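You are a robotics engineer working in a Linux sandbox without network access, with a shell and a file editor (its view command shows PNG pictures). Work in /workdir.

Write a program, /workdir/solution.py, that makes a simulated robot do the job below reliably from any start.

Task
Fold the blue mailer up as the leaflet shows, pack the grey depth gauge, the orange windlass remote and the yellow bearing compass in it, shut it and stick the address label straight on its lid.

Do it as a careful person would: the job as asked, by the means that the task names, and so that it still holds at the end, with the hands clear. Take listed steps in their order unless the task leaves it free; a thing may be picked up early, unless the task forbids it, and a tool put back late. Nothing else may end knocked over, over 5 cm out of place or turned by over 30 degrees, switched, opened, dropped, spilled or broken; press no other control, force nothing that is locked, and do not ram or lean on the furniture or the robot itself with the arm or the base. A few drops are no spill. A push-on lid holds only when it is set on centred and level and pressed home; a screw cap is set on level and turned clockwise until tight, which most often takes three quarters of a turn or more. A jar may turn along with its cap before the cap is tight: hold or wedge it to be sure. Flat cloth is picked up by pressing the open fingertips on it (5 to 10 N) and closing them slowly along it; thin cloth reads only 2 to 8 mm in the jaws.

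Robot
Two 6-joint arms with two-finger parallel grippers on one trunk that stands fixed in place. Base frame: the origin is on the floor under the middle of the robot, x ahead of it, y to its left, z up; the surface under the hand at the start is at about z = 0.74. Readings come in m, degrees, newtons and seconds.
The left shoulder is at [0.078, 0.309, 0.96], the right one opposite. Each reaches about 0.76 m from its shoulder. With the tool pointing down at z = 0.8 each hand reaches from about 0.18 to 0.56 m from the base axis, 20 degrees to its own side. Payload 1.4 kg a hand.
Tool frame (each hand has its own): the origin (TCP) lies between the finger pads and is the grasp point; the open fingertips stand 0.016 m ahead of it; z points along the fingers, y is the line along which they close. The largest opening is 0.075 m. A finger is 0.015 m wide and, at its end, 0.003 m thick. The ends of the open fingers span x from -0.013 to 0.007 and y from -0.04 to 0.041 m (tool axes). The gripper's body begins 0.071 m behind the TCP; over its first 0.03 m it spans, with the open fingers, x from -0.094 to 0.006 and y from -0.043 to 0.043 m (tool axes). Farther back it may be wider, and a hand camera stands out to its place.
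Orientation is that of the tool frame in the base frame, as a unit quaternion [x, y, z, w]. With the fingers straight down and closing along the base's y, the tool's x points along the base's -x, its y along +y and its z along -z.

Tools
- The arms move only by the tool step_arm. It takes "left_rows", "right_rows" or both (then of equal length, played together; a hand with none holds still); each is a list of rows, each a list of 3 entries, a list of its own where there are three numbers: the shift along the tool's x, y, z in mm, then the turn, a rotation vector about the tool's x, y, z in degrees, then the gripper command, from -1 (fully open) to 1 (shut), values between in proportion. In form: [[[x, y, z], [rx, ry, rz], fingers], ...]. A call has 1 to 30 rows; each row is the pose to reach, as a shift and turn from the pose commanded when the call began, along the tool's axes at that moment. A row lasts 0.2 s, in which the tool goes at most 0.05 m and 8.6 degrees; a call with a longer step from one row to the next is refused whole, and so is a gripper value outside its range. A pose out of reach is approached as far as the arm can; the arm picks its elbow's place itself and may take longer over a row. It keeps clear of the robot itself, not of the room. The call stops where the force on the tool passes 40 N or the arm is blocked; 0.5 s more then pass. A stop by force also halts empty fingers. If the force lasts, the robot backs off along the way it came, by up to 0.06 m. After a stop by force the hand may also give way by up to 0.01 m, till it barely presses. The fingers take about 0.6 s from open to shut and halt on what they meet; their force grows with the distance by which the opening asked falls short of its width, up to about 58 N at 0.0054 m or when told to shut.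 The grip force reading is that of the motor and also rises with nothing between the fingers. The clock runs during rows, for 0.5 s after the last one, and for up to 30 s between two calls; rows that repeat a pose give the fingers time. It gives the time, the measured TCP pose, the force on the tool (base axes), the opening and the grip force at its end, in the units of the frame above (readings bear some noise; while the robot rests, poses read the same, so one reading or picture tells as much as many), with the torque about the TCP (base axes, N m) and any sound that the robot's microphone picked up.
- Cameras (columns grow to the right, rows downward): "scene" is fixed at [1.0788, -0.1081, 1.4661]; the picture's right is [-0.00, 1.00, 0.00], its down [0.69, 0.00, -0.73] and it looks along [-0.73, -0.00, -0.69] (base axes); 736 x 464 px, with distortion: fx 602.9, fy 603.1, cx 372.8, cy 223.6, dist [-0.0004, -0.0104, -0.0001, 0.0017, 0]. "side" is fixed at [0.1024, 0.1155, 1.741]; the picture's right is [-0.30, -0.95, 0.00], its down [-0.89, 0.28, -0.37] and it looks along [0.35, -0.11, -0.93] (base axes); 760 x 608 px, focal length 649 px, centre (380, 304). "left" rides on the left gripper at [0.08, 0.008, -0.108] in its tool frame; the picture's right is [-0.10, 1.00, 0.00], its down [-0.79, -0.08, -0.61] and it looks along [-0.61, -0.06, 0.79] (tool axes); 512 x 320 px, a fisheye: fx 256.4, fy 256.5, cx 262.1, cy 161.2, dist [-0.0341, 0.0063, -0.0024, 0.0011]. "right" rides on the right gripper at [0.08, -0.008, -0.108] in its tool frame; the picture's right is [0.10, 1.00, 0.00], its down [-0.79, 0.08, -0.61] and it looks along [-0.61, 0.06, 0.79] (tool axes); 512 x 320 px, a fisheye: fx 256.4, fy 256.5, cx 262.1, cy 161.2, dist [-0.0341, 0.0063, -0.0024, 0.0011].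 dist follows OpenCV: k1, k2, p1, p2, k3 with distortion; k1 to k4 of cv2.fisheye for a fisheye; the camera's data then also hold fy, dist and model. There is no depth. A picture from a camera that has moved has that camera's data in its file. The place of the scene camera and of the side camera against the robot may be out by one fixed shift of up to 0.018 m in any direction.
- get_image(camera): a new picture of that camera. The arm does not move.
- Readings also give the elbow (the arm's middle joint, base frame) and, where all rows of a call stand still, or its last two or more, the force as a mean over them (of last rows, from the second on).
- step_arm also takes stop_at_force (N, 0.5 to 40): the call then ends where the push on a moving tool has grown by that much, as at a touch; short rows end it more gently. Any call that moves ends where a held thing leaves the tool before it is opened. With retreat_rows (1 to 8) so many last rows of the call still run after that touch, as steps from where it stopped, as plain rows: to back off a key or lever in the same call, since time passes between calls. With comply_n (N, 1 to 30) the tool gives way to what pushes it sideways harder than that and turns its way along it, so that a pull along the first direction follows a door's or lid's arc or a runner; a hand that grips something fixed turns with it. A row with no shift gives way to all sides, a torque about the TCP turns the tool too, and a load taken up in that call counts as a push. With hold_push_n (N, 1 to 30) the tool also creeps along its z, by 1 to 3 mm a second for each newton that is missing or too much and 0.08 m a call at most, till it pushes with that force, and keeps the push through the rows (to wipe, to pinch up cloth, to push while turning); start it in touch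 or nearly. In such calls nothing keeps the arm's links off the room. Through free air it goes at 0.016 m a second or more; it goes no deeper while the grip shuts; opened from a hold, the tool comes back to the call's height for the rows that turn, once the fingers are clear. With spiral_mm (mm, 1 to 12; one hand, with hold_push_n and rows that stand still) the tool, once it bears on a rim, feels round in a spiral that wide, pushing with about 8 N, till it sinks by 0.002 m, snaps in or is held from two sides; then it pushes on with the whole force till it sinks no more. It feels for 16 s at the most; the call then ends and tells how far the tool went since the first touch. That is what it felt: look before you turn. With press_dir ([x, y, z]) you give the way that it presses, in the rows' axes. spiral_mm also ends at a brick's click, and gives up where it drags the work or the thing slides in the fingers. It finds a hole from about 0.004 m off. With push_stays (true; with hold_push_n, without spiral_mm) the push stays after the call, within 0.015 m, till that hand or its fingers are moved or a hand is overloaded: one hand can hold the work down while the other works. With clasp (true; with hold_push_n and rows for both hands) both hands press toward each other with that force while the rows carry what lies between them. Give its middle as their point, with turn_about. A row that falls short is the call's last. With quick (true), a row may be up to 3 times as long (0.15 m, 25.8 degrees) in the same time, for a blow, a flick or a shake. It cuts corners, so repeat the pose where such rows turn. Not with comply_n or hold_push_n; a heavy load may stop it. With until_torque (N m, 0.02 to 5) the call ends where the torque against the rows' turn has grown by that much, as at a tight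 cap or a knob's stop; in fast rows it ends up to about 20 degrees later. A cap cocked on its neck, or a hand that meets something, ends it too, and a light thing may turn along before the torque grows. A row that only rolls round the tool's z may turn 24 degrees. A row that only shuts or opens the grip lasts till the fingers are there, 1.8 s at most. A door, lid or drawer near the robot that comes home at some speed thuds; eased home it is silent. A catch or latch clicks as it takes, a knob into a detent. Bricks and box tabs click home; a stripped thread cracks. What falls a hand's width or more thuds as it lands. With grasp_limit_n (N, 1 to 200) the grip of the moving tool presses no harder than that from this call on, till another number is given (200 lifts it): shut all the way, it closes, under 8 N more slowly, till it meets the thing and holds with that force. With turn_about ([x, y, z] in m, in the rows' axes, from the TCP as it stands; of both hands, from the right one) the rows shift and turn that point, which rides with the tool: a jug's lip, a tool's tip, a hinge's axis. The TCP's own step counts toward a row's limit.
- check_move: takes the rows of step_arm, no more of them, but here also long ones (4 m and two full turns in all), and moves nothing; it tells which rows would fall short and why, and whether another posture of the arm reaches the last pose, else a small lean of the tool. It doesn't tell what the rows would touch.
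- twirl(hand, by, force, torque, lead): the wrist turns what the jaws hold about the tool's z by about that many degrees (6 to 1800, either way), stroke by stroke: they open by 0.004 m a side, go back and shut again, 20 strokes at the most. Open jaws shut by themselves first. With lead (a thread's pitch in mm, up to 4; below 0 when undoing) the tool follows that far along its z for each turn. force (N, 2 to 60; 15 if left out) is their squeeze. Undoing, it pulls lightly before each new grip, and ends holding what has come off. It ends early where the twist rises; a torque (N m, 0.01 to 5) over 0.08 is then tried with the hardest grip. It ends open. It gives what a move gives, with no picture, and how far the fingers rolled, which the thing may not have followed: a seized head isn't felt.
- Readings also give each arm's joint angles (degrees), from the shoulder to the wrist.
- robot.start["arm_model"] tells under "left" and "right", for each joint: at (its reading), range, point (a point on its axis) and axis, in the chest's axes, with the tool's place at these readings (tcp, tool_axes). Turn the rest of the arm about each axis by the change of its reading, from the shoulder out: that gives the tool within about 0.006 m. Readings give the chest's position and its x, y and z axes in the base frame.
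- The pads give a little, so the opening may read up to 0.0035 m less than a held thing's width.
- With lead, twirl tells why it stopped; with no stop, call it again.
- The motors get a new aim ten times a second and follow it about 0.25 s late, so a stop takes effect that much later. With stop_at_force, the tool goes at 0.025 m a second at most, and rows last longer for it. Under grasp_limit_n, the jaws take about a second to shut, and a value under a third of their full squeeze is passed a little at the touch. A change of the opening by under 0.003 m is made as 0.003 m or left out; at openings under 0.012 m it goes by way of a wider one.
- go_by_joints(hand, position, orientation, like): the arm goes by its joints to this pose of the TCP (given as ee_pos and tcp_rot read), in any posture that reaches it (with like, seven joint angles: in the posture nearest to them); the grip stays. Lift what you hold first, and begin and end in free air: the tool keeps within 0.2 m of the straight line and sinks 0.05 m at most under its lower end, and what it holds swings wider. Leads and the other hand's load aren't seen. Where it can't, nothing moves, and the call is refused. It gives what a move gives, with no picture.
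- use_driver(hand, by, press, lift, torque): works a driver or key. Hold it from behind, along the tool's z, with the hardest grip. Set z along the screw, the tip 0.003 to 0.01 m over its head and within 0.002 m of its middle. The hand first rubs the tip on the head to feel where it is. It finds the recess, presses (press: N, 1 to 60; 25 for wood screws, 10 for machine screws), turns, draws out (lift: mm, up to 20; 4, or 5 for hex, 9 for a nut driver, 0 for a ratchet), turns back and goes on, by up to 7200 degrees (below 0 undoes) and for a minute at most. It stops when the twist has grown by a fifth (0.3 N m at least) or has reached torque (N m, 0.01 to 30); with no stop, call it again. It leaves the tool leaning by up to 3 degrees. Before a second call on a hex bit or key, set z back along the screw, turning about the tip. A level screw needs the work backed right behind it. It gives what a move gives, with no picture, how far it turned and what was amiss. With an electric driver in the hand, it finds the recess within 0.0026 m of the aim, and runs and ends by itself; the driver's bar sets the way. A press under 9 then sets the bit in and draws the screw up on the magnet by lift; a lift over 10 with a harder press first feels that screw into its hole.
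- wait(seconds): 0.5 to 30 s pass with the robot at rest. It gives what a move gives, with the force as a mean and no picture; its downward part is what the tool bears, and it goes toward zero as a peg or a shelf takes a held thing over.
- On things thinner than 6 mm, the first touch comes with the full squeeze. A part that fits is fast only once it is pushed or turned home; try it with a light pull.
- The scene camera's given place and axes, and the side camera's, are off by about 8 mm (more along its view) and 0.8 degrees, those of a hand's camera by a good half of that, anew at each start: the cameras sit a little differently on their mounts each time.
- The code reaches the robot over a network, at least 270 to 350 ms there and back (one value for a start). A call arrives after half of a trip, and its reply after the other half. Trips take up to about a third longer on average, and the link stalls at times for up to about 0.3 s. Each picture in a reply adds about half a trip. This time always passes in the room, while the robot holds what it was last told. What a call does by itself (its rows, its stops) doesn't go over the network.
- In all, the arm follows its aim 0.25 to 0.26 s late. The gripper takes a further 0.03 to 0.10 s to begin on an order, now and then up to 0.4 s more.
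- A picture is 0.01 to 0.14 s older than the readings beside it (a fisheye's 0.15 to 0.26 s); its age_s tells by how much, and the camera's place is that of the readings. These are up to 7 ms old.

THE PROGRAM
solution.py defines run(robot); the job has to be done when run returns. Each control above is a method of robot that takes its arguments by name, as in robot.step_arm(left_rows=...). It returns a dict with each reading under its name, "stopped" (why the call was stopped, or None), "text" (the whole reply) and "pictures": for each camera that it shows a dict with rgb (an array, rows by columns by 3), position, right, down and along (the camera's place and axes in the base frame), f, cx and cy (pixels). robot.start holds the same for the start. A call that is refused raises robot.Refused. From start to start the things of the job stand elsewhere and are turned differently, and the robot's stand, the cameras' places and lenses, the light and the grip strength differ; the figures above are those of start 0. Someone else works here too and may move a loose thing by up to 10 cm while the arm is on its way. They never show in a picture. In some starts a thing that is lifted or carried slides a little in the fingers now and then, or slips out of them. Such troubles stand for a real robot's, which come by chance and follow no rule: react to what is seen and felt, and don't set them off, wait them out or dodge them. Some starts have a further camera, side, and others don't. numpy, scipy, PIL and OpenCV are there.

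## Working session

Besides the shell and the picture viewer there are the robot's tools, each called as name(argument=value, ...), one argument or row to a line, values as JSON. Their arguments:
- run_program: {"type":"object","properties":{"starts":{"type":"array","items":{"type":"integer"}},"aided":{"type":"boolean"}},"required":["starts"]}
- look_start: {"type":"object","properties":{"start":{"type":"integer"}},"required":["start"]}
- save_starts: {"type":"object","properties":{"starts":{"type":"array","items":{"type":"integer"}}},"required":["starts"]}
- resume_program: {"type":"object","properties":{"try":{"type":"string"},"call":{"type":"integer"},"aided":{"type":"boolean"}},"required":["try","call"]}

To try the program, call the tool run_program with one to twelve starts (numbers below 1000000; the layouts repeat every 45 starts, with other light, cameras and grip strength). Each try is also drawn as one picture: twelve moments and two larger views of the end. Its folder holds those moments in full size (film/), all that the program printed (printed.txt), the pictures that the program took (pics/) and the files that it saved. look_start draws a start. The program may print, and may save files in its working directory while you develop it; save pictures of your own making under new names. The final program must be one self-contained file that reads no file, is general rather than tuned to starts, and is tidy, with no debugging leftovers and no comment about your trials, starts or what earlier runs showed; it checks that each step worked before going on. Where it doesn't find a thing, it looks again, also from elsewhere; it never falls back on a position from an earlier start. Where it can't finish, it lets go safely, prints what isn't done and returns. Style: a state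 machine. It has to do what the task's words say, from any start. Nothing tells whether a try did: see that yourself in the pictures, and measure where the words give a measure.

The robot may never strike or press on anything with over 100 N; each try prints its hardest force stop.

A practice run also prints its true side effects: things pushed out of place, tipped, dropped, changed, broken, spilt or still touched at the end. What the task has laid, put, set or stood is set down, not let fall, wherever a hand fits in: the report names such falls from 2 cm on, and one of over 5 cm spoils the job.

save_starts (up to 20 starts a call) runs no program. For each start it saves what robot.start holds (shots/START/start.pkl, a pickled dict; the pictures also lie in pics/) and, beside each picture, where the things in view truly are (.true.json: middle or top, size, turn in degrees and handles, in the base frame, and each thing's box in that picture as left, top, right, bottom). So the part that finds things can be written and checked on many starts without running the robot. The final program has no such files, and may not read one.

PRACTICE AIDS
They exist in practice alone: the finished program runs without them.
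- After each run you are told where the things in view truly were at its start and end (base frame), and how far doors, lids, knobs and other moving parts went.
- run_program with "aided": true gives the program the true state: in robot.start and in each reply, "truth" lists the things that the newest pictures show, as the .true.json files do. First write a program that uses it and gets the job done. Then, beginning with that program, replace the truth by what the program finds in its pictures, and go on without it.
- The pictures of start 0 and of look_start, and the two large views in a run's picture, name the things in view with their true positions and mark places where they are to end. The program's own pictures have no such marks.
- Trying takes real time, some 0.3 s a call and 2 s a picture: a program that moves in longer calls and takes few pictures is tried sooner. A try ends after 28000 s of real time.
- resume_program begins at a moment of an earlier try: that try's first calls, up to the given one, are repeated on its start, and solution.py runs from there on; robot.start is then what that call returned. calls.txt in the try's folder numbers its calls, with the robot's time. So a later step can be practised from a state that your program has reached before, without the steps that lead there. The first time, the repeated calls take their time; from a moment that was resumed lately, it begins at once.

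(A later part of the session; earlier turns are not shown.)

```bash
cd /workdir/dev; cat p70_job.py
```

```text
# ---------------------------------------------------------------- the job

LABELLING = [(-0.028, 0.028), (-100, 100), (0, 40), EITHER, EITHER, (8, 40)]


class Job(Hands):
    """The states of the job. Each either finds its work done or does one step of it, and names the next state."""

    def __init__(self, robot):
        super().__init__(robot)
        self.places = {}  # of the board, the leaflet, the label and the items that are not packed
        self.packed, self.front_top = [], 148
        self.grip = None  # the tool's pose in the frame of what it carries

    def note(self, name, place):
        """Keeps a thing's place, and the hands away from it."""
        self.places[name] = place
        if name == 'board':
            foot = on_table(spot_of(place) - (0, 0, 180 * round(yaw_of(place) / 180)))
            self.places[name] = shift(0, 0, BOARD_TOP - TABLE) @ foot
            self.room.add(name, foot, (*BOARD.half, BOARD_TOP - TABLE))
            self.room.add('basket', foot @ shift(0.07, 0.25, 0), (0.23, 0.15, 0.1))
        elif name == 'leaflet':
            self.room.add(name, place @ shift(-0.003, 0, 0) @ LEAFLET_BOX, (0.1, 0.23, 0.16))
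        elif name == 'label':
            self.room.add('feeder', on_table(spot_of(place @ shift(FEEDER[0], 0, 0))), (0.06, 0.06, FEEDER_TOP - TABLE))
            self.room.add(name, place, (*LABEL.half, 0.001))
        else:
            self.room.add(name, place, (*ITEMS[name].half, ITEMS[name].height))

    def ground_at(self, place):
        """The level and the shades of what an item would lie on there."""
        if (abs(carry(inverse(self.places['board']), place[:3, 3])[:2]) < BOARD.half).all():
            return BOARD_TOP, ('green',)
        if depth_inside('floor', carry(inverse(self.mailer.place), place[:3, 3])) > 0:
            return TABLE + CARD, ('blue',)
        return TABLE, GROUND

    def sight(self, name, views):
        """Looks for a thing where it was, and then everywhere; tells whether the views show it."""
        shape, level = {'board': (BOARD, BOARD_TOP), 'label': (LABEL, FEEDER_TOP)}.get(name) or (ITEMS[name], BOARD_TOP)
        for place in [self.places[name], None] if name in self.places else [None]:
            place, other = search(views, shape, level)[0] if place is None else place.copy(), None
            if name in ITEMS:
                place[2, 3], other = self.ground_at(place)
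            place, match = refine(views, shape, place, (0.01, 0.01, 10), self.random, card=self.mailer.frames(),
                                  other=('dark', 'wood') if name == 'label' else other)
            if match > 0.42:
                self.note(name, place)
                return True
        return False

    def seek_out(self, name, hand):
        """Looks for a thing from near by, and if need be from other places."""
        for wander in (0, 0.04, 0.1, 0.2):
            point = self.places[name][:3, 3] + wander * unit(self.random.normal(size=3) * (1, 1, 0))
            if self.sight(name, [self.behold(hand, point)] + (self.eyes.views(*self.eyes.fixed) if wander else [])):
                return
        raise Setback(f'the {name} is not to be seen')

    def approach(self, name, errand):
        """Takes a hand to the start of its errand at a loose thing, looks at that again, and gives the manoeuvre."""
        first, before = errand()['hover'][0], self.places[name]
        self.travel(errand.hand, first.pose, first.told)
        seen = self.sight(name, self.eyes.views(errand.hand, 'scene'))
        way, angle = apart(before, self.places[name])
        if not seen or way > 0.012 or angle > 10:
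            raise Setback(f'the {name} is not where it was')
        self.room.remove(name)
        steps = errand()
        self.motion.move(errand.hand, steps['hover'])
        self.motion.settle([errand.hand])
        return steps

    def survey(self):
        self.find_blank()
        self.calibrate()
        return 'find the things'

    def find_things(self):
        middle = self.mailer.place[:3, 3]
        near = [self.behold(hand, middle + (0.17, 0.22 * s, 0), unit(2 * X - Z)) for hand, s in SIDE.items()]
        views = self.look(near + self.eyes.views(*self.eyes.fixed)).views
        leaflet, score = search(views[:2], LEAFLET, TABLE, 0.003, 2, yaws=(-14, 15),
                                region=(middle[0] + 0.22, middle[0] + 0.55, middle[1] - 0.45, middle[1] + 0.45))
        if score > 0.45:
            self.note('leaflet', leaflet)
        for name in ('board', 'label', *ITEMS):
            if not self.sight(name, views):
                raise Setback(f'the {name} is not to be seen')
        self.wish = vector(0.385, min(self.places['board'][1, 3] - 0.34, -0.06), 5)
        return 'crease the flaps'

    def crease_flaps(self):
        """Creases the inner walls, so that a finger fits under them, and stands the back ears up."""
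        folds = self.mailer.folds
        inners = [side + ' inner' for side in SIDE if folds[side + ' inner'] < 9]
        ears = sorted((side + ' back ear' for side in ('right', 'left') if folds[side + ' back ear'] < 76), key=lambda name: -folds[name])
        for name in inners:
            if not ears or (folds[ears[0]] < 6 and self.choose(self.pinching(name, (-0.012, 0.012)))[0] > TIGHT):
                self.pinch(name, (-0.012, 0.012))
                return 'crease the flaps'
        if not ears:
            return 'lift the back'
        if folds[ears[0]] < 6:
            self.pinch(max(ears, key=lambda name: min(self.choose(self.pinching(name, (0.075, 0.104)))[0], ROOMY)), (0.075, 0.104))
        else:
            self.push_over(ears[0], (0.075, 0.104), 148, 15)
        return 'crease the flaps'

    def hoisting(self, tops, end=None):
        return [option for top in tops for side in ('right', 'left')
                for option in self.cranking(side + ' back ear', 'back', [top], BACK_EAR_GRIP, [side], end)]

    def lift_back(self):
        """Creases the back wall, which lifts the lid off the table."""
        back = self.mailer.folds['back']
        if back > 35:
            return 'fold the front'
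        self.crank_over('back', self.hoisting([78] if back > 18 else [78, 58]), dict.fromkeys(['back'] + self.handles(), 3))
        return 'lift the back'

    def fold_front(self):
        front = self.mailer.folds['front']
        if front > 85.5:
            return 'fold the ears'
        if front < 17:
            self.pinch('front', (-0.085, 0.085))
        else:
            self.front_top = min(self.front_top + (88 - front) / 0.6, 156) if front > 70 else 148
            self.push_over('front', (-0.085, 0.085), self.front_top, 21)
        return 'fold the front'

    def fold_ears(self):
        for name in [side + part for part in (' front ear', ' back ear') for side in ('right', 'left')]:
            angle, along = self.mailer.folds[name], (-0.112, -0.085) if 'front' in name else (0.085, 0.112)
            if not 76 < angle < 97:
                options = self.cranking(name, name, [147 if angle < 90 else 86], [along, (0.02, 0.045), (-130, 130), EITHER],
                                        hands_for(name), 85)
                self.crank_over(name, options, {name: 3}, 25)
                return 'fold the ears'
        return 'lock the first wall'

    def lock_first_wall(self):
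        """One hand raises the back wall by its ear and holds it, while the other rolls the far side wall in."""
        if self.locked:
            return 'lock the second wall'
        options = [[hoist, self.rolling(OTHER[hoist.hand], {'back': 90})] for hoist, in self.hoisting([92], 92)]
        worker, steps = self.begin(options, self.bearing_down(), dict.fromkeys(['back'] + self.handles(), 3))
        hand, side, last = worker.hand, OTHER[worker.hand], steps['work'][-1]
        self.grasp(hand, steps, 200)
        self.unsure = {'back': (30, 90)}
        self.motion.move(hand, steps['work'])
        self.motion.move(hand, [Step(last.pose, CARD, -8 * Z, told=0, moment=last.moment)] * 2)
        self.mailer = self.mailer.folded({'back': 89})
        self.let_go()
        self.letting_go = hand, steps['leave']
        self.look(self.eyes.views(side, 'scene'), doubts={'back': 3, 'lid': 3})
        if self.mailer.folds['back'] < 84:
            raise Setback('the back wall is not upright')
        roller = self.plan(self.rolling(side), self.posture(hand))
        if roller.margin < 0.05:
            raise Setback('there is no room to roll the side wall in')
        self.roll_in(side, self.arrive(roller, {side + ' inner': 3}))
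        return 'lock the first wall'

    def lock_second_wall(self):
        self.wish = vector(0.37, min(self.places['board'][1, 3] - 0.23, 0), 0)
        if len(self.locked) == 2:
            return 'fetch an item'
        side = OTHER[self.locked[0]]
        self.roll_in(side, self.begin([[self.rolling(side)]], self.bearing_down(), {side + ' inner': 3})[1])
        return 'lock the second wall'

    @property
    def item(self):
        """The item that is to be packed next."""
        return next((name for name in ITEMS if name not in self.packed), None)

    def laying(self, grip, cant, spin):
        shape = ITEMS[self.item]
        slot = self.mailer.place @ shift(*SLOTS[self.item], CARD) @ frame(turn(Z, spin if shape.turns == 1 else 90 + 90 * sign(spin)))
        return lay(self.mailer, shape, slot, grip, cant)

    def fetch_item(self):
        name = self.item
        if name is None:
            return 'fold the lid flaps'
        self.park('right')
        self.seek_out(name, 'left')
        self.room.remove(name)
        shape, round_one = ITEMS[name], ITEMS[name].turns == 1
        along = 0.4 * shape.half[0] * (not round_one)
        bounds = [(-along, along), (-45, 45), EITHER, (-180, 180) if round_one else (-32, 32), (-8, 8)]

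        def taking(place, *p):
            return take(self.mailer, shape, place, item_grip(shape, *p[:3]), *p[3:])

        def packing(*p):
            return fetching(taking(self.places[name], *p[:5]), self.laying(item_grip(shape, *p[:3]), *p[5:]))

        def nudging(times):
            def build(face, offset, length, *p):
                after, steps = nudge(self.mailer, shape, self.places[name], face, offset, length, *p[:3])
                low = moved_balls(shift(0, 0, 0.02) @ after, item_balls(shape) - (0, 0, 0.009, 0))
                steps.margins = [self.room.gaps(low).min(-1) / 0.004 + 1]
                return fetching(steps, taking(nudge(self.mailer, shape, self.places[name], face, offset, times * length, *p[:3])[0], *p[3:]))
            return Errand('left', build, [(0, 3.99), (-0.75, 0.75), (0.015, 0.04)] + ANY_LEAN + bounds)

        if self.choose(either(SIDE, lambda *p: taking(self.places[name], *p), bounds))[0] < 0.3:
            pusher = self.roomiest(map(nudging, (1, 2, 3)), self.parked('right'), 0.2)
            if pusher.margin > 0.05:
                steps = self.approach(name, pusher)
                self.motion.move('left', steps['enter'] + steps['work'] + steps['leave'], speed=0.006)
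                self.note(name, nudge(self.mailer, shape, self.places[name], *pusher.numbers[:6])[0])
                return 'fetch an item'
        worker = self.prepare(either(SIDE, packing, bounds + [(-12, 12), (-180, 180)]))[0]
        self.park(OTHER[worker.hand])
        steps = self.approach(name, worker)
        self.grasp(worker.hand, steps, 25, 2 * shape.half[1] - 0.008)
        self.carrier, self.grip = worker.hand, item_grip(shape, *worker.numbers[:3])
        self.motion.move(worker.hand, steps['lift'], speed=0.015)
        return 'lay the item'

    def lay_item(self):
        name, hand = self.item, self.carrier
        shape = ITEMS[name]
        if self.arms[hand].opening < 2 * shape.half[1] - 0.008:
            self.carrier = None
            print(f'The {name} has slipped out of the fingers.')
            return 'fetch an item'
        self.park(OTHER[hand])
        worker = self.plan(Errand(hand, lambda *p: self.laying(self.grip, *p), [(-12, 12), (-180, 180)]), self.posture(OTHER[hand]))
        steps = self.arrive(worker, held=moved_balls(inverse(self.grip), item_balls(shape)))
        self.motion.move(hand, steps['lower'], speed=0.012)
        self.carrier, self.places[name] = None, steps['lower'][-1].pose @ inverse(self.grip)
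        self.motion.move(hand, steps['leave'], speed=0.012, slips=3)
        self.places[name] = shift(0, 0, CARD) @ on_table(spot_of(self.places[name]))
        if not self.sight(name, self.eyes.views(hand)):
            self.seek_out(name, hand)
        if self.ground_at(self.places[name])[1] == ('blue',):
            self.room.remove(name)
            self.packed.append(name)
        return 'fetch an item'

    def fold_lid_flaps(self):
        folds = self.mailer.folds
        for name in ('right wing', 'left wing'):
            if folds[name] < 35:
                options = self.cranking(name, name, (110, 98), [(0.15, 0.235), (0.015, 0.048), (-100, 100), EITHER], [name.split()[0]], gap=0.018)
                self.crank_over(name, options, {name: 3, 'lid': 3})
                return 'fold the lid flaps'
            if folds[name] < 83:
                self.squeeze_over(name, 158)
                return 'fold the lid flaps'
        if folds['tuck'] > 36:
            return 'shut the lid'
        options = self.cranking('tuck', 'tuck', (90, 80), [(-0.08, 0.08), (0.012, 0.05), (-110, 110), EITHER], SIDE, gap=0.018)
        self.crank_over('tuck', options, {'tuck': 3, 'lid': 3})
        return 'fold the lid flaps'

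    def labelling(self):
        def build(across, askew, pitch, flip, about, slope):
            shut = self.mailer.folded({'lid': 90, 'tuck': 90})
            steps = fetching(peel(shut, self.places['label'], across, askew, pitch, flip),
                             apply_label(shut, label_grip(across, askew, pitch, flip), pitch, about, slope))
            steps.liking = steps.liking - (pitch / 50) ** 2 - (askew / 150) ** 2
            return steps

        self.room.remove('label')
        return Errand('right', build, LABELLING)

    def shut_lid(self):
        """One hand leads the tuck behind the front wall, while the other bears on the lid and then presses it home."""
        if self.mailer.folds['lid'] > 83:
            return 'peel the label'

        def steadying(worker):
            return [Errand(OTHER[worker.hand], lambda *p: steady(self.mailer, *p),
                           [(worker.numbers[0] - 0.015, worker.numbers[0] + 0.015), (-180, 180), (-45, 45), (-45, 45)])]

        options = either(SIDE, lambda *p: lead_tuck(self.mailer, *p), [(-0.03, 0.03), (-15, 25), (25, 65), (-35, 35), EITHER])
        worker, helper = self.prepare([option + [self.labelling()] for option in options], steadying)
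        hand, other = worker.hand, helper.hand
        self.park(other)
        steps = self.arrive(worker, {'tuck': 3, 'lid': 3})
        start, ready = self.mailer, helper()['hover'][0]
        self.unsure = {'lid': (0, 92), 'tuck': (40, 100)}
        self.motion.move(hand, steps['enter'], speed=0.012)
        self.motion.move(hand, steps['tip'], speed=0.008)
        self.mailer = steps['tip'][-1].card
        self.travel(other, ready.pose, 0)
        self.look(self.eyes.views(*SIDE, 'scene'), 0.006, 2, {'lid': 4, 'tuck': 4})
        self.mailer = start.at(self.mailer.place)
        steps, holds = worker(), helper()
        self.mailer = holds['lead'][-1].card
        self.motion.move(other, holds['hover'] + holds['enter'], speed=0.01)
        bent = 1 + int(np.argmax([step.card.folds['tuck'] for step in steps['lead']]))
        self.motion.follow({hand: steps['lead'][:bent], other: holds['lead'][:bent]}, speed=0.005)
        self.mailer = steps['lead'][bent - 1].card
        self.look(self.eyes.views(*SIDE, 'scene'), 0.006, 2, {'lid': 4, 'tuck': 5})
        self.mailer = start.at(self.mailer.place)
        steps, holds = worker(), helper()
        self.mailer = holds['lead'][-1].card
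        self.motion.follow({hand: steps['lead'][bent - 1:], other: holds['lead'][bent - 1:]}, speed=0.005)
        self.motion.play({hand: steps['leave'], other: holds['hold']}, speed=0.005)
        self.motion.move(other, holds['press'], speed=0.005)
        self.motion.wait(10)
        self.motion.move(other, holds['leave'], speed=0.008)
        self.mailer, self.unsure = holds['leave'][-1].card, {'lid': (40, 92), 'tuck': (45, 100)}
        self.park(other)
        self.verify(hand, {})
        return 'shut the lid'

    def peel_label(self):
        self.park('left')
        self.seek_out('label', 'right')
        worker = self.prepare([[self.labelling()]])[0]
        steps = self.approach('label', worker)
        self.motion.move('right', steps['enter'], speed=0.01)
        self.motion.settle(['right'])
        self.motion.move('right', steps['shut'], grasp_limit_n=200)
        self.motion.move('right', steps['lift'], speed=0.006)
        self.carrier, self.grip = 'right', worker.numbers[:4]
        return 'lay the label'

    def lay_label(self):
        pitch = self.grip[2]
        worker = self.plan(Errand('right', lambda *p: apply_label(self.mailer, label_grip(*self.grip), pitch, *p), LABELLING[4:]),
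                           self.posture('left'))
        held = moved_balls(inverse(label_point(-pitch) @ label_grip(*self.grip)), vector([0, 0.03, 0.03], [0, -0.02, 0.02], 0, 0.015))
        self.travel('right', shift(0, 0, 0.04) @ worker()['hover'][0].pose, 0, held, settle=False)
        self.look([self.behold('left', carry(self.mailer.place, LABEL_SPOT), -Y), self.eyes.view('scene')])
        steps = worker()
        self.motion.move('right', steps['hover'])
        self.motion.settle(['right'])
        self.motion.move('right', steps['lower'], speed=0.006)
        self.carrier = None
        self.motion.move('right', [step for step in steps['leave'] for _ in range(2)], speed=0.006, slips=3)
        return 'press the label'

    def press_label(self):
        self.park('left')
        spot = self.mailer.place @ shift(*LABEL_SPOT)
        views = self.look([self.behold('right', spot[:3, 3]), self.eyes.view('scene')]).views
        place, match = refine(views, LABEL, self.mailer.place @ shift(*LABEL_SPOT), (0.02, 0.02, 15), self.random, other=('blue',))
        if match < 0.42:
            raise Setback('the label is not on the lid')
        on_lid = inverse(self.mailer.place) @ place
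        worker, steps = self.begin(either(('right', 'left'), lambda *p: dab(self.mailer, self.mailer.place @ on_lid, *p), [EITHER, (-30, 30)]))
        self.motion.move(worker.hand, steps['work'] + steps['leave'], speed=0.012)
        self.unsure = {'lid': (50, 92)}
        self.verify(worker.hand, {})
        return 'clear away'

    def clear_away(self):
        for hand in SIDE:
            self.park(hand)
        return 'done'


# state: (what it does, how often it may be entered)
STATES = {
    'survey': (Job.survey, 4),
    'find the things': (Job.find_things, 4),
    'crease the flaps': (Job.crease_flaps, 18),
    'lift the back': (Job.lift_back, 8),
    'fold the front': (Job.fold_front, 14),
    'fold the ears': (Job.fold_ears, 10),
    'lock the first wall': (Job.lock_first_wall, 6),
    'lock the second wall': (Job.lock_second_wall, 6),
    'fetch an item': (Job.fetch_item, 20),
    'lay the item': (Job.lay_item, 12),
    'fold the lid flaps': (Job.fold_lid_flaps, 14),
    'shut the lid': (Job.shut_lid, 6),
    'peel the label': (Job.peel_label, 5),
    'lay the label': (Job.lay_label, 4),
    'press the label': (Job.press_label, 4),
    'clear away': (Job.clear_away, 3),
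}
```

```bash
cd /workdir/dev; cat p56_lid.py p57_pack.py p58_label.py x_dev.py
```

```text
# ---------------------------------------------------------------- ways to close the lid

TUCK_LEVER, LID_LEVER = 0.041, 0.024


def squeeze(states, name, along, out, lean, cant, flip):
    """Folds one of the lid's flaps far over with one fingertip while the other finger lies behind the lid."""
    flip, touch, base = sign(flip), [name, 'lid'], Flap(states[0].folded({name: 0}), name)
    local = turn(Y, cant) @ turn(Z, lean) @ turn(Y, 90) @ leaning(90 * flip)
    lead = 0.0005 - 0.0055 * np.tanh(local[..., 0, 0] * 20)
    foot = Flap(states[0], 'lid').frame[:3, 3]

    def step(state, clear=0.0, wider=0.0):
        flap, angle = Flap(state, name), state.folds[name]
        contact = flap.point(along, out, -CARD / 2 - clear)
        height = (contact - base.frame[:3, 3]) @ base.axes[:, 2]
        opening = np.maximum((height + CARD / 2 + 0.002) / abs(local[..., 2, 1]) - 0.003 * (angle < 90), 0.006) + wider
        side = flip * (opening / 2 + 0.003 * (angle < 90) - wider / 2)
        pose = tool_at(base.axes @ local, contact, vector(lead, side, TIP))
        way = unit(foot - contact - scaled(Flap(state, 'lid').axes[:, 1], (foot - contact) @ Flap(state, 'lid').axes[:, 1]))
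        force = state.efforts[name] * flap.moment / out * math.sin(math.radians(angle)) * (clear == 0)
        return Step(pose, opening, scaled(way if name == 'tuck' else -base.axes[:, 0], force), contact, state, touch)

    first, last = states[0], states[-1]
    free = step(last, 0.001, 0.014)
    return Manoeuvre(
        margins=[(Flap(first, name).inside(along, out) - 0.008) / 0.005], liking=-(cant / 40) ** 2,
        hover=[step(first, 0.022)], enter=[step(first, 0.005)], fold=[step(state) for state in states[1:-1]],
        leave=[step(last), free, Step(backed_off(free.pose, 0.06), free.opening, card=last, touch=touch)])


def shutting(mailer):
    """The mailer's states while the lid is tipped over, its tuck is bent in, and that is led down behind the front wall."""
    rest, start = mailer.folds['tuck'], mailer.folds['lid']
    over, tuck = max(50, start + 1), 119
    states = bending(mailer, {'lid': max(20, start + 0.5), 'tuck': rest + 5}, {'lid': over, 'tuck': rest + 11},
                     *({'lid': over + 0.5 * k, 'tuck': angle} for k, angle in enumerate((82, 95, 108, tuck), 1)),
                     *({'lid': angle} for angle in (57, 61, 65, 68)), {'lid': 71, 'tuck': tuck - 4})
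    for state in states:
        state.lever = np.interp(state.folds['lid'], (60, 71), (TUCK_LEVER, 0.031))
        lid, flap = Flap(state, 'lid'), Flap(state, 'tuck')
        push = 0.7 * state.efforts['tuck'] * flap.moment / state.lever * flap.axes[:, 2]
        closing = cross(flap.point(0, state.lever) - lid.point(0, 0), push) @ -lid.axes[:, 1]
        state.steadying = max((1.3 * state.efforts['lid'] * lid.moment - closing) / LID_LEVER, 0)
    first = sum(state.folds['tuck'] < rest + 12 for state in states)
    return states[:first], states[first:]


def lead_tuck(mailer, along, first_tilt, last_tilt, lean, flip):
    """One fingertip on the tuck tips the lid over, bends the tuck in and leads it behind the front wall."""
    tipping, leading = shutting(mailer)

    def step(state, clear=0.0):
        flap = Flap(state, 'tuck')
        tilt = first_tilt + np.interp(state.folds['lid'] + state.folds['tuck'], (50, 150), (0, 1)) * (last_tilt - first_tilt)
        rotation = mailer.place[:3, :3] @ turn(Y, -tilt) @ leaning(90 * sign(flip), 0, lean)
        lever = getattr(state, 'lever', TUCK_LEVER)
        contact = flap.point(along, lever, -CARD / 2 - clear)
        edge = 0.002 * np.clip(4 * rotation[..., 1] @ flap.axes[:, 2], -1, 1)
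        force = np.zeros(3) if clear else max(0.7 * state.efforts['tuck'] * flap.moment / lever, 2.0) * flap.axes[:, 2]
        return Step(tool_at(rotation, contact, vector(corner(lean), edge, TIP)), 0, force, contact, state, ['tuck'])

    last = leading[-1]
    return Manoeuvre(
        liking=last_tilt / 100 - (lean / 60) ** 2 - (along / 0.05) ** 2 - (first_tilt / 60) ** 2,
        hover=[step(mailer, 0.02)], enter=[step(mailer, 0.004)], tip=[step(state) for state in tipping],
        lead=[step(state) for state in leading], leave=[step(last, 0.006), step(last, 0.03)], alone=len(tipping) + 1)


def steady(mailer, along, yaw, about_x, about_y):
    """The other hand bears on the lid close to its hinge, which keeps the mailer from sliding away."""
    tipping, leading = shutting(mailer)
    rotation = mailer.place[:3, :3] @ leaning(yaw, about_x, about_y)

    def step(state, clear=0.0, force=0.0):
        lid = Flap(state, 'lid')
        contact = lid.point(along, LID_LEVER, -CARD / 2 - clear)
        lead = np.tanh(8 * lid.axes[:, 2] @ rotation)
        pose = tool_at(rotation, contact, vector(0.0005 + 0.0055 * lead[..., 0], 0.002 * lead[..., 1], TIP))
        return Step(pose, 0, force * lid.axes[:, 2], contact, state, ['lid', 'back'])

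    local = Flap(leading[0], 'lid').axes[:, 2] @ rotation
    shut = [mailer.folded({'lid': angle, 'tuck': 180 - angle}) for angle in (81, 90)]
    return Manoeuvre(
        margins=[(local[..., 2] + local[..., 0] - 0.1) / 0.3, (local[..., 2] - 0.55) / 0.2], liking=local[..., 2],
        hover=[step(tipping[-1], 0.02)], enter=[step(tipping[-1], 0.002)],
        lead=[step(state, 0, state.steadying) for state in leading], hold=[step(leading[-1], 0, 11)],
        press=[step(state, 0, 13) for state in shut], leave=[step(shut[-1]), step(shut[-1], 0.03)])


# ---------------------------------------------------------------- ways to handle the items

SLOTS = dict(zip(ITEMS, ((0.012, 0.051), (0.006, -0.002), (0.008, -0.056))))


def item_balls(shape):
    """An item as balls in its own frame."""
    (length, width), radius = shape.half - 0.011, 0.012
    return np.array([(x, y, shape.height / 2, radius) for x in np.linspace(-length, length, 4) for y in (-width, 0, width)])


def item_grip(shape, along, lean, flip):
    """The tool's pose in the frame of an item that it holds across its width."""
    return tool_at(leaning(90 - 90 * sign(flip), 0, lean), vector(along, 0, 0.0055), vector(corner(lean), 0, TIP))


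def take(mailer, shape, place, grip, askew, tilt):
    """Takes an item up; the jaws may come down askew, and then turn it as they shut."""
    width, middle = 2 * shape.half[1], np.array([0, 0, shape.height / 2])
    slant = np.radians(askew) * (shape.turns > 1)
    chord = width / np.cos(slant) + 0.014 * abs(np.tan(slant))
    opening = np.minimum(chord + 0.016, OPEN)
    pose = place @ frame(turn(Z, askew)) @ hinge(middle, X, tilt) @ grip
    return Manoeuvre(
        margins=[(OPEN - chord) / 0.008], liking=-(slant / 0.6) ** 2 - (tilt / 15) ** 2,
        hover=[Step(backed_off(pose, 0.04), opening, card=mailer)], enter=[Step(pose, opening, card=mailer)],
        shut=[Step(pose, width, told=0)] * 2,
        lift=[Step(shift(0, 0, 0.01) @ pose, width, told=0), Step(backed_off(shift(0, 0, 0.015) @ pose, 0.03), width, card=mailer, told=0)])


def nudge(mailer, shape, place, face, offset, length, *angles):
    """Pushes an item along and round with the shut fingers; also gives where that should leave it."""
    inward = turned(turn(Z, 90 * np.floor(face)), X)
    half, beside = np.r_[shape.half, 0], cross(Z, inward)
    contact = -inward * half + scaled(beside * half, offset)
    rotation, way, angle = leaning(*angles), turned(place, inward), 0
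    rim = (FINGER_RIM - (0, 0, TIP)) @ np.swapaxes(rotation, -1, -2)
    rise = 0.004 - rim[..., 2].min(-1)
    ahead = np.where(rim[..., 2] + rise[..., None] < shape.height + 0.002, (rim * way[..., None, :]).sum(-1), -1).max(-1)
    for _ in range(4):
        lever = turned(turn(Z, angle), contact)
        angle = angle + np.degrees(cross(lever, inward)[..., 2] * length / 4 / (size(half) ** 2 / 3 + size(contact) ** 2))
    after = place @ frame(turn(Z, angle), contact + scaled(inward, length) - turned(turn(Z, angle), contact))

    def step(on, up=0.0, force=0.0):
        tip = carry(place, contact) + scaled(way, on - ahead) + scaled(Z, rise + up)
        return Step(tool_at(rotation, tip), 0, force * way, card=mailer)

    return after, Manoeuvre(hover=[step(-0.006, 0.026)], enter=[step(-0.006)], work=[step(0), step(length, 0, 0.7)],
                            leave=[step(length - 0.005), step(length - 0.005, 0.03)])


def lay(mailer, shape, place, grip, cant, drop=0.09):
    """Lowers an item to its place, canted about its length, and lets it go."""
    width = 2 * shape.half[1]
    pose = place @ hinge(vector(0, -sign(cant) * shape.half[1], 0), X, cant) @ grip
    free = shift(*(mailer.place[:3, 0] * -0.005)) @ pose
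    return Manoeuvre(
        liking=-(cant / 20) ** 2, hover=[Step(shift(0, 0, drop) @ free, width, card=mailer, told=0)],
        lower=[Step(shift(0, 0, up) @ free, width, card=mailer, told=0) for up in (0.05, 0.025)]
        + [Step(shift(0, 0, 0.006) @ pose, width, told=0), Step(pose, width, -2 * Z, told=0)],
        leave=[Step(pose, width + 0.005, card=mailer)] * 2
        + [Step(shift(0, 0, up) @ free, width + 0.005, card=mailer) for up in (0.035, 0.08)])


def fetching(fetch, bring):
    """A manoeuvre at a loose thing and one at the mailer, as one."""
    for step in fetch.steps:
        step.loose = True
    return Manoeuvre(list(fetch.margins) + list(bring.margins), fetch.liking + bring.liking, **fetch.parts,
                     **{'then ' + part: steps for part, steps in bring.parts.items()})


# ---------------------------------------------------------------- ways to handle the label

LABEL_SPOT, LABEL_HOLD = (0.0, -0.02, 0.0703), -0.035


def label_grip(across, askew, pitch, flip):
    """The tool's pose in the label's frame when it holds the end that stands out from the feeder."""
    rotation = turn(Y, pitch) @ turn(Z, askew) @ turn(Y, -90) @ leaning(90 * sign(flip))
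    return tool_at(rotation, vector(LABEL_HOLD, across, 0), (0.001, 0, TIP))


def label_point(pitch):
    """From the label's frame as it lies to its frame once it is free in fingers that are pitched down."""
    return hinge(vector(LABEL_HOLD, 0, 0), Y, pitch)


def peel(mailer, place, across, askew, pitch, flip):
    """Takes the label by its free end and peels it off the feeder."""
    pose, gap = place @ label_grip(across, askew, pitch, flip), 0.02
    margins = [(0.031 - abs(across)) / 0.005, (0.04 + across * np.sign(askew) - 0.03 * abs(np.sin(np.radians(askew)))) / 0.03]
    lift = [place @ shift(0.1 * length, 0, 0.45 * length) @ inverse(place) @ pose for length in (0.02, 0.05, 0.08)]
    return Manoeuvre(
        margins=margins, hover=[Step(place @ shift(-0.03, 0, 0.03 * np.tan(np.radians(pitch))) @ inverse(place) @ pose, gap, card=mailer)],
        enter=[Step(pose, gap, card=mailer)], shut=[Step(pose, 0)] * 2,
        lift=[Step(up, 0) for up in lift] + [Step(shift(0, 0, 0.035) @ lift[-1], 0, card=mailer)])


def apply_label(mailer, grip, pitch, about, slope):
    """Lays the held label on the lid, far end first, and draws the finger out from under it."""
    spot = mailer.place @ frame(turn(Z, 90 + 90 * sign(about)), LABEL_SPOT)

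    def step(share, up, opening=0.0, back=0.0, touch=('lid',)):
        rise, length = np.radians(share * slope), LABEL.half[0] - LABEL_HOLD
        pose = spot @ shift(length * (1 - np.cos(rise)), 0, length * np.sin(rise) + up) @ label_point(slope - pitch) @ grip
        return Step(backed_off(pose, back), opening, card=mailer, touch=touch)

    return Manoeuvre(
        liking=-((slope - 15) / 40) ** 2, hover=[step(1, 0.02, touch=())],
        lower=[step(1, 0.003), step(0.7, 0.003), step(0.4, 0.003), step(0, 0.004)],
        leave=[step(0, 0.007, 0.008), step(0, 0.001, 0.008, 0.025), step(0, 0.02, 0.008, 0.035, ())])


def dab(mailer, place, flip, lean):
    """Presses a label that lies on the lid down with both fingertips, a finger's width at a time."""
    rotation, opening = leaning(90 + 90 * sign(flip), 0, lean), 0.034

    def step(along, up=0.0, force=0.0, card=None):
        pose = place @ tool_at(rotation, vector(along, 0, up), vector(corner(lean), 0, TIP))
        return Step(pose, opening, -force * Z, card=card, touch=['lid'])

    spots = np.linspace(-0.038, 0.038, 8)
    return Manoeuvre(
        liking=-(lean / 20) ** 2, hover=[step(spots[0], 0.02, card=mailer)],
        work=[s for along in spots for s in (step(along, 0.006), step(along), step(along, 0, 6), step(along, 0, 6),
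                                             step(along), step(along, 0.006))],
        leave=[step(spots[-1], 0.006, card=mailer), step(spots[-1], 0.04)])


# ---- development harness
import sys, pickle, glob, os, time, traceback, collections
np.set_printoptions(precision=3,suppress=True,linewidth=200)
SHORT=lambda n:n.replace('blue mailer ','').replace('lid wing','wing').replace('wall top','top').replace(' wall','').replace('lid tuck','tuck').replace('tuck flap','tuck')
ABB=lambda k:k.replace('right ','R').replace('left ','L').replace(' ear','E').replace('front','fr').replace('back','bk')
class Spy:
    def __init__(s,robot,n=0): s.r=robot; s.n=n; s.truth={}; s.log=[]; s.job=None; s.fresh={}
    def __getattr__(s,k):
        a=getattr(s.r,k)
        if k in('start','Refused') or not callable(a): return a
        def f(**kw):
            try: r=a(**kw)
            finally: s.n+=1
            if k=='get_image':
                for t in r.get('truth') or []: s.truth[t['name']]=t; s.fresh[t['name']]=s.n
                s.log.append(dict(n=s.n,cam=kw['camera'],truth=r.get('truth'),state=freeze(s.job)))
            elif r.get('stopped') or any(w in r.get('text','') for w in('out of reach','sound','click','heard')): P('  !!',s.n,r.get('stopped'),[l[:150] for l in r['text'].split('\n') if not l.startswith(('left_','right_','chest','time','stopped'))])
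            return r
        return f
LINES=[]
def P(*a): LINES.append(' '.join(str(x) for x in a))
def freeze(j):
    def plain(o):
        if isinstance(o,dict): return {k:plain(v) for k,v in o.items() if k not in('robot','pictures','truth','arm_model','random','letting_go','step')}
        if isinstance(o,(list,tuple)): return type(o)(plain(v) for v in o)
        if type(o).__name__=='View': return dict(__cls='View',**{k:v for k,v in o.__dict__.items() if k in('size','focal','centre','fisheye','dist','nominal','camera')})
        if type(o).__name__ in('Arm','Motion','Eyes','Room','Mailer','Linkage') or o is j: return dict(__cls=type(o).__name__,**plain({k:v for k,v in o.__dict__.items() if not(k=='arms' and o is not j)}))
        if isinstance(o,np.ndarray): return o.copy()
        return o
    return plain(j)
def thaw(d,robot,cls=None):
    def build(o):
        if isinstance(o,dict) and '__cls' in o:
            x=object.__new__((cls or Dev) if o is d else globals()[o['__cls']]); x.__dict__.update({k:build(v) for k,v in o.items() if k!='__cls'}); return x
        if isinstance(o,dict): return {k:build(v) for k,v in o.items()}
        if isinstance(o,(list,tuple)): return type(o)(build(v) for v in o)
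        return o.copy() if isinstance(o,np.ndarray) else o
    j=build(d)
    for a in j.arms.values(): a.step=None
    for v in getattr(j.eyes,'last',{}).values(): v.mask=np.zeros(v.size[::-1],np.uint8)
    j.motion.arms=j.eyes.arms=j.arms; j.motion.robot=j.eyes.robot=robot; j.random=np.random.default_rng(1); j.letting_go=None
    for k,v in DEFAULTS.items(): j.__dict__.setdefault(k,copy.copy(v))
    return j
DEFAULTS={'cramped':False}
def true_folds(j): return {SHORT(t['name']):t['now'] for t in j.motion.robot.truth.values() if 'now' in t}
def brief(F): return ' '.join('%s=%.0f'%(ABB(k),v) for k,v in F.items() if abs(v)>=1.5 and not 88.5<v<91.5 or k in('lid',) and abs(v)>1.5)
def errs(j):
    T=true_folds(j); F=j.motion.robot.fresh
    return ' '.join('%s %.0f/%.0f'%(ABB(k),j.mailer.folds[k],v) for k,v in T.items() if abs(v-j.mailer.folds[k])>2.5 and k.split()[-1] not in('top',) and not(k.split()[0] in j.locked and 'inner' in k))
def tr(j,n):
    t=j.motion.robot.truth.get({'label':'address label'}.get(n,n))
    return '%s yaw %.0f tilt %.0f'%(t['centre'],t['yaw'],t['tilt']) if t else '-'
def sp(p): return '(%.3f %.3f %.0f)'%tuple(p)
class Dev(Job):
    def choose(s,options,hold=None):
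        t=time.process_time(); r=super().choose(options,hold)
        P('  choose %.1f'%r[0],r[1].hand[0],r[1].numbers.round(3).tolist(),s.margins(r[1].hand,r[1].build(*r[1].numbers[:,None]))[0].round(1) if r[0]<.7 else '',*(('help %.1f'%r[2].margin,r[2].numbers.round(2).tolist()) if r[2] else ()),'%.0fs'%(time.process_time()-t)); return r
    def station(s,errands):
        t=time.process_time(); r=super().station(errands); P('  station %.1f'%r[0],sp(r[1]),errands[0].hand[0],'%.0fs'%(time.process_time()-t)); return r
    def slide(s,spot):
        r=super().slide(spot); P('  slide',r,sp(spot),'->',sp(spot_of(s.mailer.place))); return r
    def look(s,views,*a,**k):
        f=super().look(views,*a,**k); R=k.get('ranges') or {}
        P('  ',s.motion.robot.n,'look',''.join(v.camera[0] for v in views),'q%.2f'%f.quality,sp(spot_of(s.mailer.place)),' '.join('%s=%.0f%s'%(ABB(n),f.mailer.folds[n],'' if f.shows(n) else '?') for n in R),'|',errs(s)); return f
    def sight(s,name,views):
        r=super().sight(name,views); P('  ',s.motion.robot.n,'sight',name.split()[-1],r,'%.2f'%MATCH[0],sp(spot_of(s.places[name])) if r else '',tr(s,name)); return r
    def grasp(s,hand,steps,*a):
        try: super().grasp(hand,steps,*a)
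        finally:
            if steps['shut']: P('  ',s.motion.robot.n,'grasp',hand[0],'%.1f'%(1000*s.arms[hand].opening))
MATCH=[0]; _refine=refine
def refine(*a,**k):
    r=_refine(*a,**k); MATCH[0]=r[1]; return r
_wait=Motion.wait
def _spy_wait(s,seconds):
    _wait(s,seconds)
    if seconds>=3 and isinstance(s.robot,Spy) and PEEK:
        j=s.robot.job; j.eyes.view('scene'); T=true_folds(j)
        P('  ',s.robot.n,'held',' '.join('%s=%.1f'%(ABB(n),T.get(n,-99)) for n in j.unsure),' '.join('%s op %.1f lag %.1f F %s'%(h[0],1000*a.opening,1000*apart(a.pose,a.meant)[0],a.force.round()) for h,a in s.arms.items() if a.load.any()))
Motion.wait=_spy_wait; PEEK=True
TRACED={'pinch','roll_in','shut_lid','lay_item','peel_label','lay_label'}
_order=Motion.order; CALLS=[]
def _spy_order(s,tool,**k):
    spy=s.robot; stack=[]; f=sys._getframe(1)
    while f: stack.append(f.f_code.co_name); f=f.f_back
    line=[fr.lineno for fr in traceback.extract_stack() if fr.name in TRACED|{'push_over','crank_over','squeeze_over'}]
    try: _order(s,tool,**k)
    finally:
        if isinstance(spy,Spy) and spy.job is not None:
            j=spy.job; free=any(w in stack for w in('travel','settle','arrive','approach','recover','verify','prepare'))
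            r=dict(n=spy.n,tool=tool,stack=stack[:8],line=line,t=s.reply['time'],stopped=s.reply['stopped'],args={a:b for a,b in k.items() if 'rows' not in a},rows={h:len(k.get(h+'_rows',())) for h in SIDE},
                arms={h:dict(pose=a.pose,meant=a.meant,aim=a.aim.copy(),goal=a.goal.copy(),reading=a.reading.copy(),load=np.array(a.load),force=a.force.copy(),opening=a.opening,grip=a.grip,squeeze=a.squeeze,moment=s.reply.get(h+'_moment')) for h,a in s.arms.items()},
                place=j.mailer.place if j.mailer else None)
            if PEEK and tool=='step_arm' and not free and (TRACED&set(stack) or 'push_over' in stack and 'front' in j.unsure):
                reply=spy.r.get_image(camera='scene'); spy.n+=1
                r['truth']=reply.get('truth'); spy.log.append(dict(n=spy.n,cam='scene',truth=r['truth'],state=freeze(j),peek=1))
            CALLS.append(r)
Motion.order=_spy_order
def stored(run,n): return pickle.load(open('/workdir/runs/%s/cp.pkl'%run,'rb'))[n]
def drive(robot,resume=None,until='done',cls=None,patience=99,state=None):
    spy=Spy(robot); cps={}
    if resume:
        first,d=stored(*resume); spy.n=resume[1]; j=thaw(d,spy,cls); state=state or first
    else: j=(cls or Dev)(spy); state='survey'
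    spy.job=j; visits=collections.Counter(); hurt=False; sets=[]; times=[]
    try:
        while state not in('done',until) and visits[state]<STATES[state][1] and len(sets)<=patience:
            visits[state]+=1
            try:
                if hurt: j.recover(); hurt=False
                cps[spy.n]=(state,freeze(j)); P('#',spy.n,state,'t%.0f cpu%.0f'%(j.motion.reply['time'],time.process_time()),'|',brief(true_folds(j)))
                state=getattr(j,STATES[state][0].__name__)()
            except Setback as e:
                w=[f.name for f in traceback.extract_tb(e.__traceback__)][1:]; P('  SETBACK',spy.n,e,'/'.join(w)); hurt=True; sets.append('%d %s: %s'%(spy.n,state,str(e)[:70]))
        if not hurt: cps[spy.n]=(state,freeze(j))
    except Exception: P(traceback.format_exc()); print(traceback.format_exc()[-900:])
    finally:
        if type(robot).__name__!='Nobody':
            pickle.dump(cps,open('cp.pkl','wb')); pickle.dump(spy.log,open('log.pkl','wb')); pickle.dump(CALLS,open('calls.pkl','wb')); open('trace.txt','w').write('\n'.join(LINES)+'\n')
            print('END',state,spy.n,'t%.0f cpu%.0f'%(j.motion.reply['time'],time.process_time()),brief(true_folds(j))); print('\n'.join(sets[:8]))
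    return j,state,sets
```

```bash
cd /workdir/dev; cat lib.py cl.py tr.sh sec.py; ls /workdir/runs 2>/dev/null | tail -20; ls /workdir
```

```text
from util import *
import time
for f in sorted(glob.glob('/workdir/dev/p[0-7][0-9]_*.py'))+['/workdir/dev/x_dev.py']: exec(compile(open(f).read(),f,'exec'))
def true_mailer(T):
    m=[t for t in T if t['name']=='blue mailer'][0]
    return Mailer(frame(turn(Z,m['yaw']+90),(m['centre'][0],m['centre'][1],0.74)),{SHORT(t['name']):t['now'] for t in T if 'now' in t})
def overlay(view,mailer,scale=1,im=None):
    im=cv2.resize(view.rgb,None,fx=scale,fy=scale,interpolation=cv2.INTER_CUBIC) if im is None else im
    i,p,o,b=visible_edges(view,mailer.frames())
    for a,bb in zip((view.project(p)+0.5)*scale-0.5,b): cv2.circle(im,tuple(int(v) for v in a.round()),0 if scale<2 else 1,(255,0,255) if bb else (255,255,0),-1)
    return im
def tile(ims,n,name='a'):
    h=max(i.shape[0] for i in ims); w=max(i.shape[1] for i in ims)
    ims=[np.pad(i,((0,h-i.shape[0]),(0,w-i.shape[1]),(0,0))) for i in ims]
    while len(ims)%n: ims.append(0*ims[0])
    save(name,np.vstack([np.hstack(ims[j:j+n]) for j in range(0,len(ims),n)]))
def draw(steps,axes=(0,2),scale=1100,W=300,H=330,centre=(0.02,0.13),every=1):
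    ims=[]
    for s in steps[::every]:
        if s.card is None: continue
        im=np.full((H,W,3),255,np.uint8); B=inverse(s.card.place)
        px=lambda p:np.stack([(p[...,axes[0]]-centre[0])*scale+W/2,H/2-(p[...,axes[1]]-centre[1])*scale],-1).round().astype(np.int32)
        for n,m in zip(NAMES,s.card.frames()):
            o=PANELS[n][3]; cv2.polylines(im,[px(carry(B@m,vector(o[:,0],o[:,1],CARD/2)))],True,(0,0,255) if n in s.touch else(160,160,220),1)
        for b in moved_balls(B@s.pose,SHUT_HAND+scaled(JAW,s.opening)[...,None]*(0,.5,0,0)): cv2.circle(im,tuple(int(v) for v in px(b)),max(1,int(b[3]*scale)),(60,60,60),1)
        a=carry(B,s.at); cv2.line(im,tuple(int(v) for v in px(a)),tuple(int(v) for v in px(a+turned(B,s.force)*0.01)),(255,0,0),2)
        cv2.putText(im,'%.0f'%(1000*s.opening),(3,14),0,0.5,(0,0,0),1); ims.append(im)
    return ims
def folder(run): return sorted(glob.glob('/workdir/runs/%s*'%run))[0]
class Replay:
    start={}; truth={}; fresh={}; n=0
    def __init__(s,pics): s.pics=pics
    def get_image(s,camera): return dict(pictures={camera:s.pics[camera]})
def logs(run):
    L=pickle.load(open(folder(run)+'/log.pkl','rb'))
    F=sorted((f for f in glob.glob(folder(run)+'/pics/*.png') if not os.path.basename(f).startswith('000')),key=lambda f:int(os.path.basename(f).split('_')[0]))
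    G=[l for l in L if 'cam' in l]
    if len(F)!=len(G): print('pics',len(F),'log',len(G))
    for l,f in zip(G[::-1],F[::-1]): l['run']=run; l['file']=f
    return L
def picture(l): return l.get('pic') or loadpic(l['file'])
def replay(l):
    j=thaw(l['state'],Replay({l['cam']:picture(l)})); j.eyes.__dict__.setdefault('last',{}); return j,j.eyes.view(l['cam'])
def worst(j,h,M,n=3,other=None):
    a=j.arms[h]; R=[]
    for part,steps in M.parts.items():
        for k,s in enumerate(steps):
            if s.card is None: continue
            q=a.true.solve(s.pose)[0]; Q=Posture(a,q[None],np.array([s.opening]),s.yielding(a.true.frames(q))[None]); m=j.room.margins(Q,s.card.frames(),other,s.touch)[0]
            R.append((round(float(m.min()),2),part,k,m.round(1).tolist(),q.round().tolist()))
    for r in sorted(R)[:n]: print('   ',*r)
# cl.py RUN from to [names] : per-call log with truth
from lib import *
import sys
def calls(run): return pickle.load(open(folder(run)+'/calls.pkl','rb'))
SRC=open('/workdir/solution.py').read().split('\n')
def show(run,a,b,names=None,hands=None):
    for c in calls(run):
        if not a<=c['n']<=b: continue
        fn=[f for f in c['stack'] if f not in('play','move','order','_spy_wait')][:1]
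        s='%d %s%s'%(c['n'],fn[0][:8],c['line'][-1:] or '')
        for h,r in c['arms'].items():
            if c['rows'][h] or (hands and h in hands):
                B=inverse(c['place']); d=turned(B,carry(r['pose'],(0,0,TIP))-carry(r['meant'],(0,0,TIP)))*1000
                s+=' %s%d lag%s op%.0f F%s'%(h[0],c['rows'][h],d.round().astype(int).tolist(),1000*r['opening'],turned(B,r['force']).round().astype(int).tolist())
        if c.get('truth'):
            T={SHORT(t['name']):t['now'] for t in c['truth'] if 'now' in t}
            s+=' | '+' '.join('%s=%.0f'%(ABB(n),T[n]) for n in names or T if n in T)
            m=[t for t in c['truth'] if t['name']=='blue mailer']
            if m: s+=' @%.0f,%.0f,%.0f y%.0f'%(*(1000*np.array(m[0]['centre'])),m[0]['yaw'])
        if c['stopped']: s+=' !!'+c['stopped'][10:60]
        print(s.replace(', ',','))
if __name__=='__main__':
    N=sys.argv[4] if len(sys.argv)>4 else None
    if N in SIDE: N=[N+' outer',N+' top',N+' inner','front','back',N+' front ear',N+' back ear']
    elif N: N=N.split(',')
    show(sys.argv[1],int(sys.argv[2]),int(sys.argv[3]),N)
#!/bin/bash
# tr.sh run start from to : compact trace
awk -v a=${3:-0} -v b=${4:-99999} '{n=($1=="#"||$1=="!!"||$1=="SETBACK")?$2:$1; if(n~/^[0-9]+$/)c=n+0; if(c>=a&&c<=b)print}' /workdir/runs/$1*_start$2/trace.txt | sed 's/; the commanded pose is now.*//; s/\["[a-z]* joints allow[^]]*\]", *//; s/ (the readings are from after the stop)//; s/stopped in //; s/  */ /g' | cut -c1-${W:-160}
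from cl import *
def section(c,h,axes=(1,2),centre=None,scale=1700,W=250,H=290,names=None,known={}):
    T={SHORT(t['name']):t['now'] for t in c['truth'] if 'now' in t}; known.update(T); m=Mailer(np.eye(4),known); B=inverse(c['place'])
    centre=centre or (SIDE[h]*.125,.078); im=np.full((H,W,3),255,np.uint8)
    px=lambda p:np.stack([(p[...,axes[0]]-centre[0])*scale+W/2,H/2-(p[...,axes[1]]-centre[1])*scale],-1).round().astype(np.int32)
    for n,f in zip(NAMES,m.frames()):
        o=PANELS[n][3]
        for z in (0,CARD): cv2.polylines(im,[px(carry(f,vector(o[:,0],o[:,1],z)))],True,(0,0,255) if n in (names or [h+x for x in(' outer',' top',' inner')]) else(190,190,230),1)
    r=c['arms'][h]
    for pose,col in((r['meant'],(255,170,170)),(r['pose'],(60,60,60))):
        for s in(1,-1):
            P=FINGER_RIM*(1,0,1); out=P+abs(FINGER_RIM*(0,1,0))*(0,s,0)+(0,s*r['opening']/2,0); inn=P+(0,s*r['opening']/2,0)
            cv2.polylines(im,[cv2.convexHull(px(carry(B@pose,np.vstack([out,inn]))))],True,col,1)
    cv2.putText(im,str(c['n']),(3,14),0,0.5,(0,0,0),1); return im
if __name__=='__main__':
    ims=[]
    for a in sys.argv[1:]:
        run,h,lo,hi=a.split(':'); ims+=[section(c,h) for c in calls(run) if int(lo)<=c['n']<=int(hi) and c.get('truth')]
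    tile(ims,6)
061_start14
061_start19
061_start26
061_start3
062_start14
062_start19
062_start26
062_start3
063_start1
063_start10
063_start11
063_start12
063_start13
063_start2
063_start4
063_start5
063_start6
063_start7
063_start8
063_start9
__pycache__
dev
dev_bak_060
pics
runs
shots
solution.py
start0
v
```

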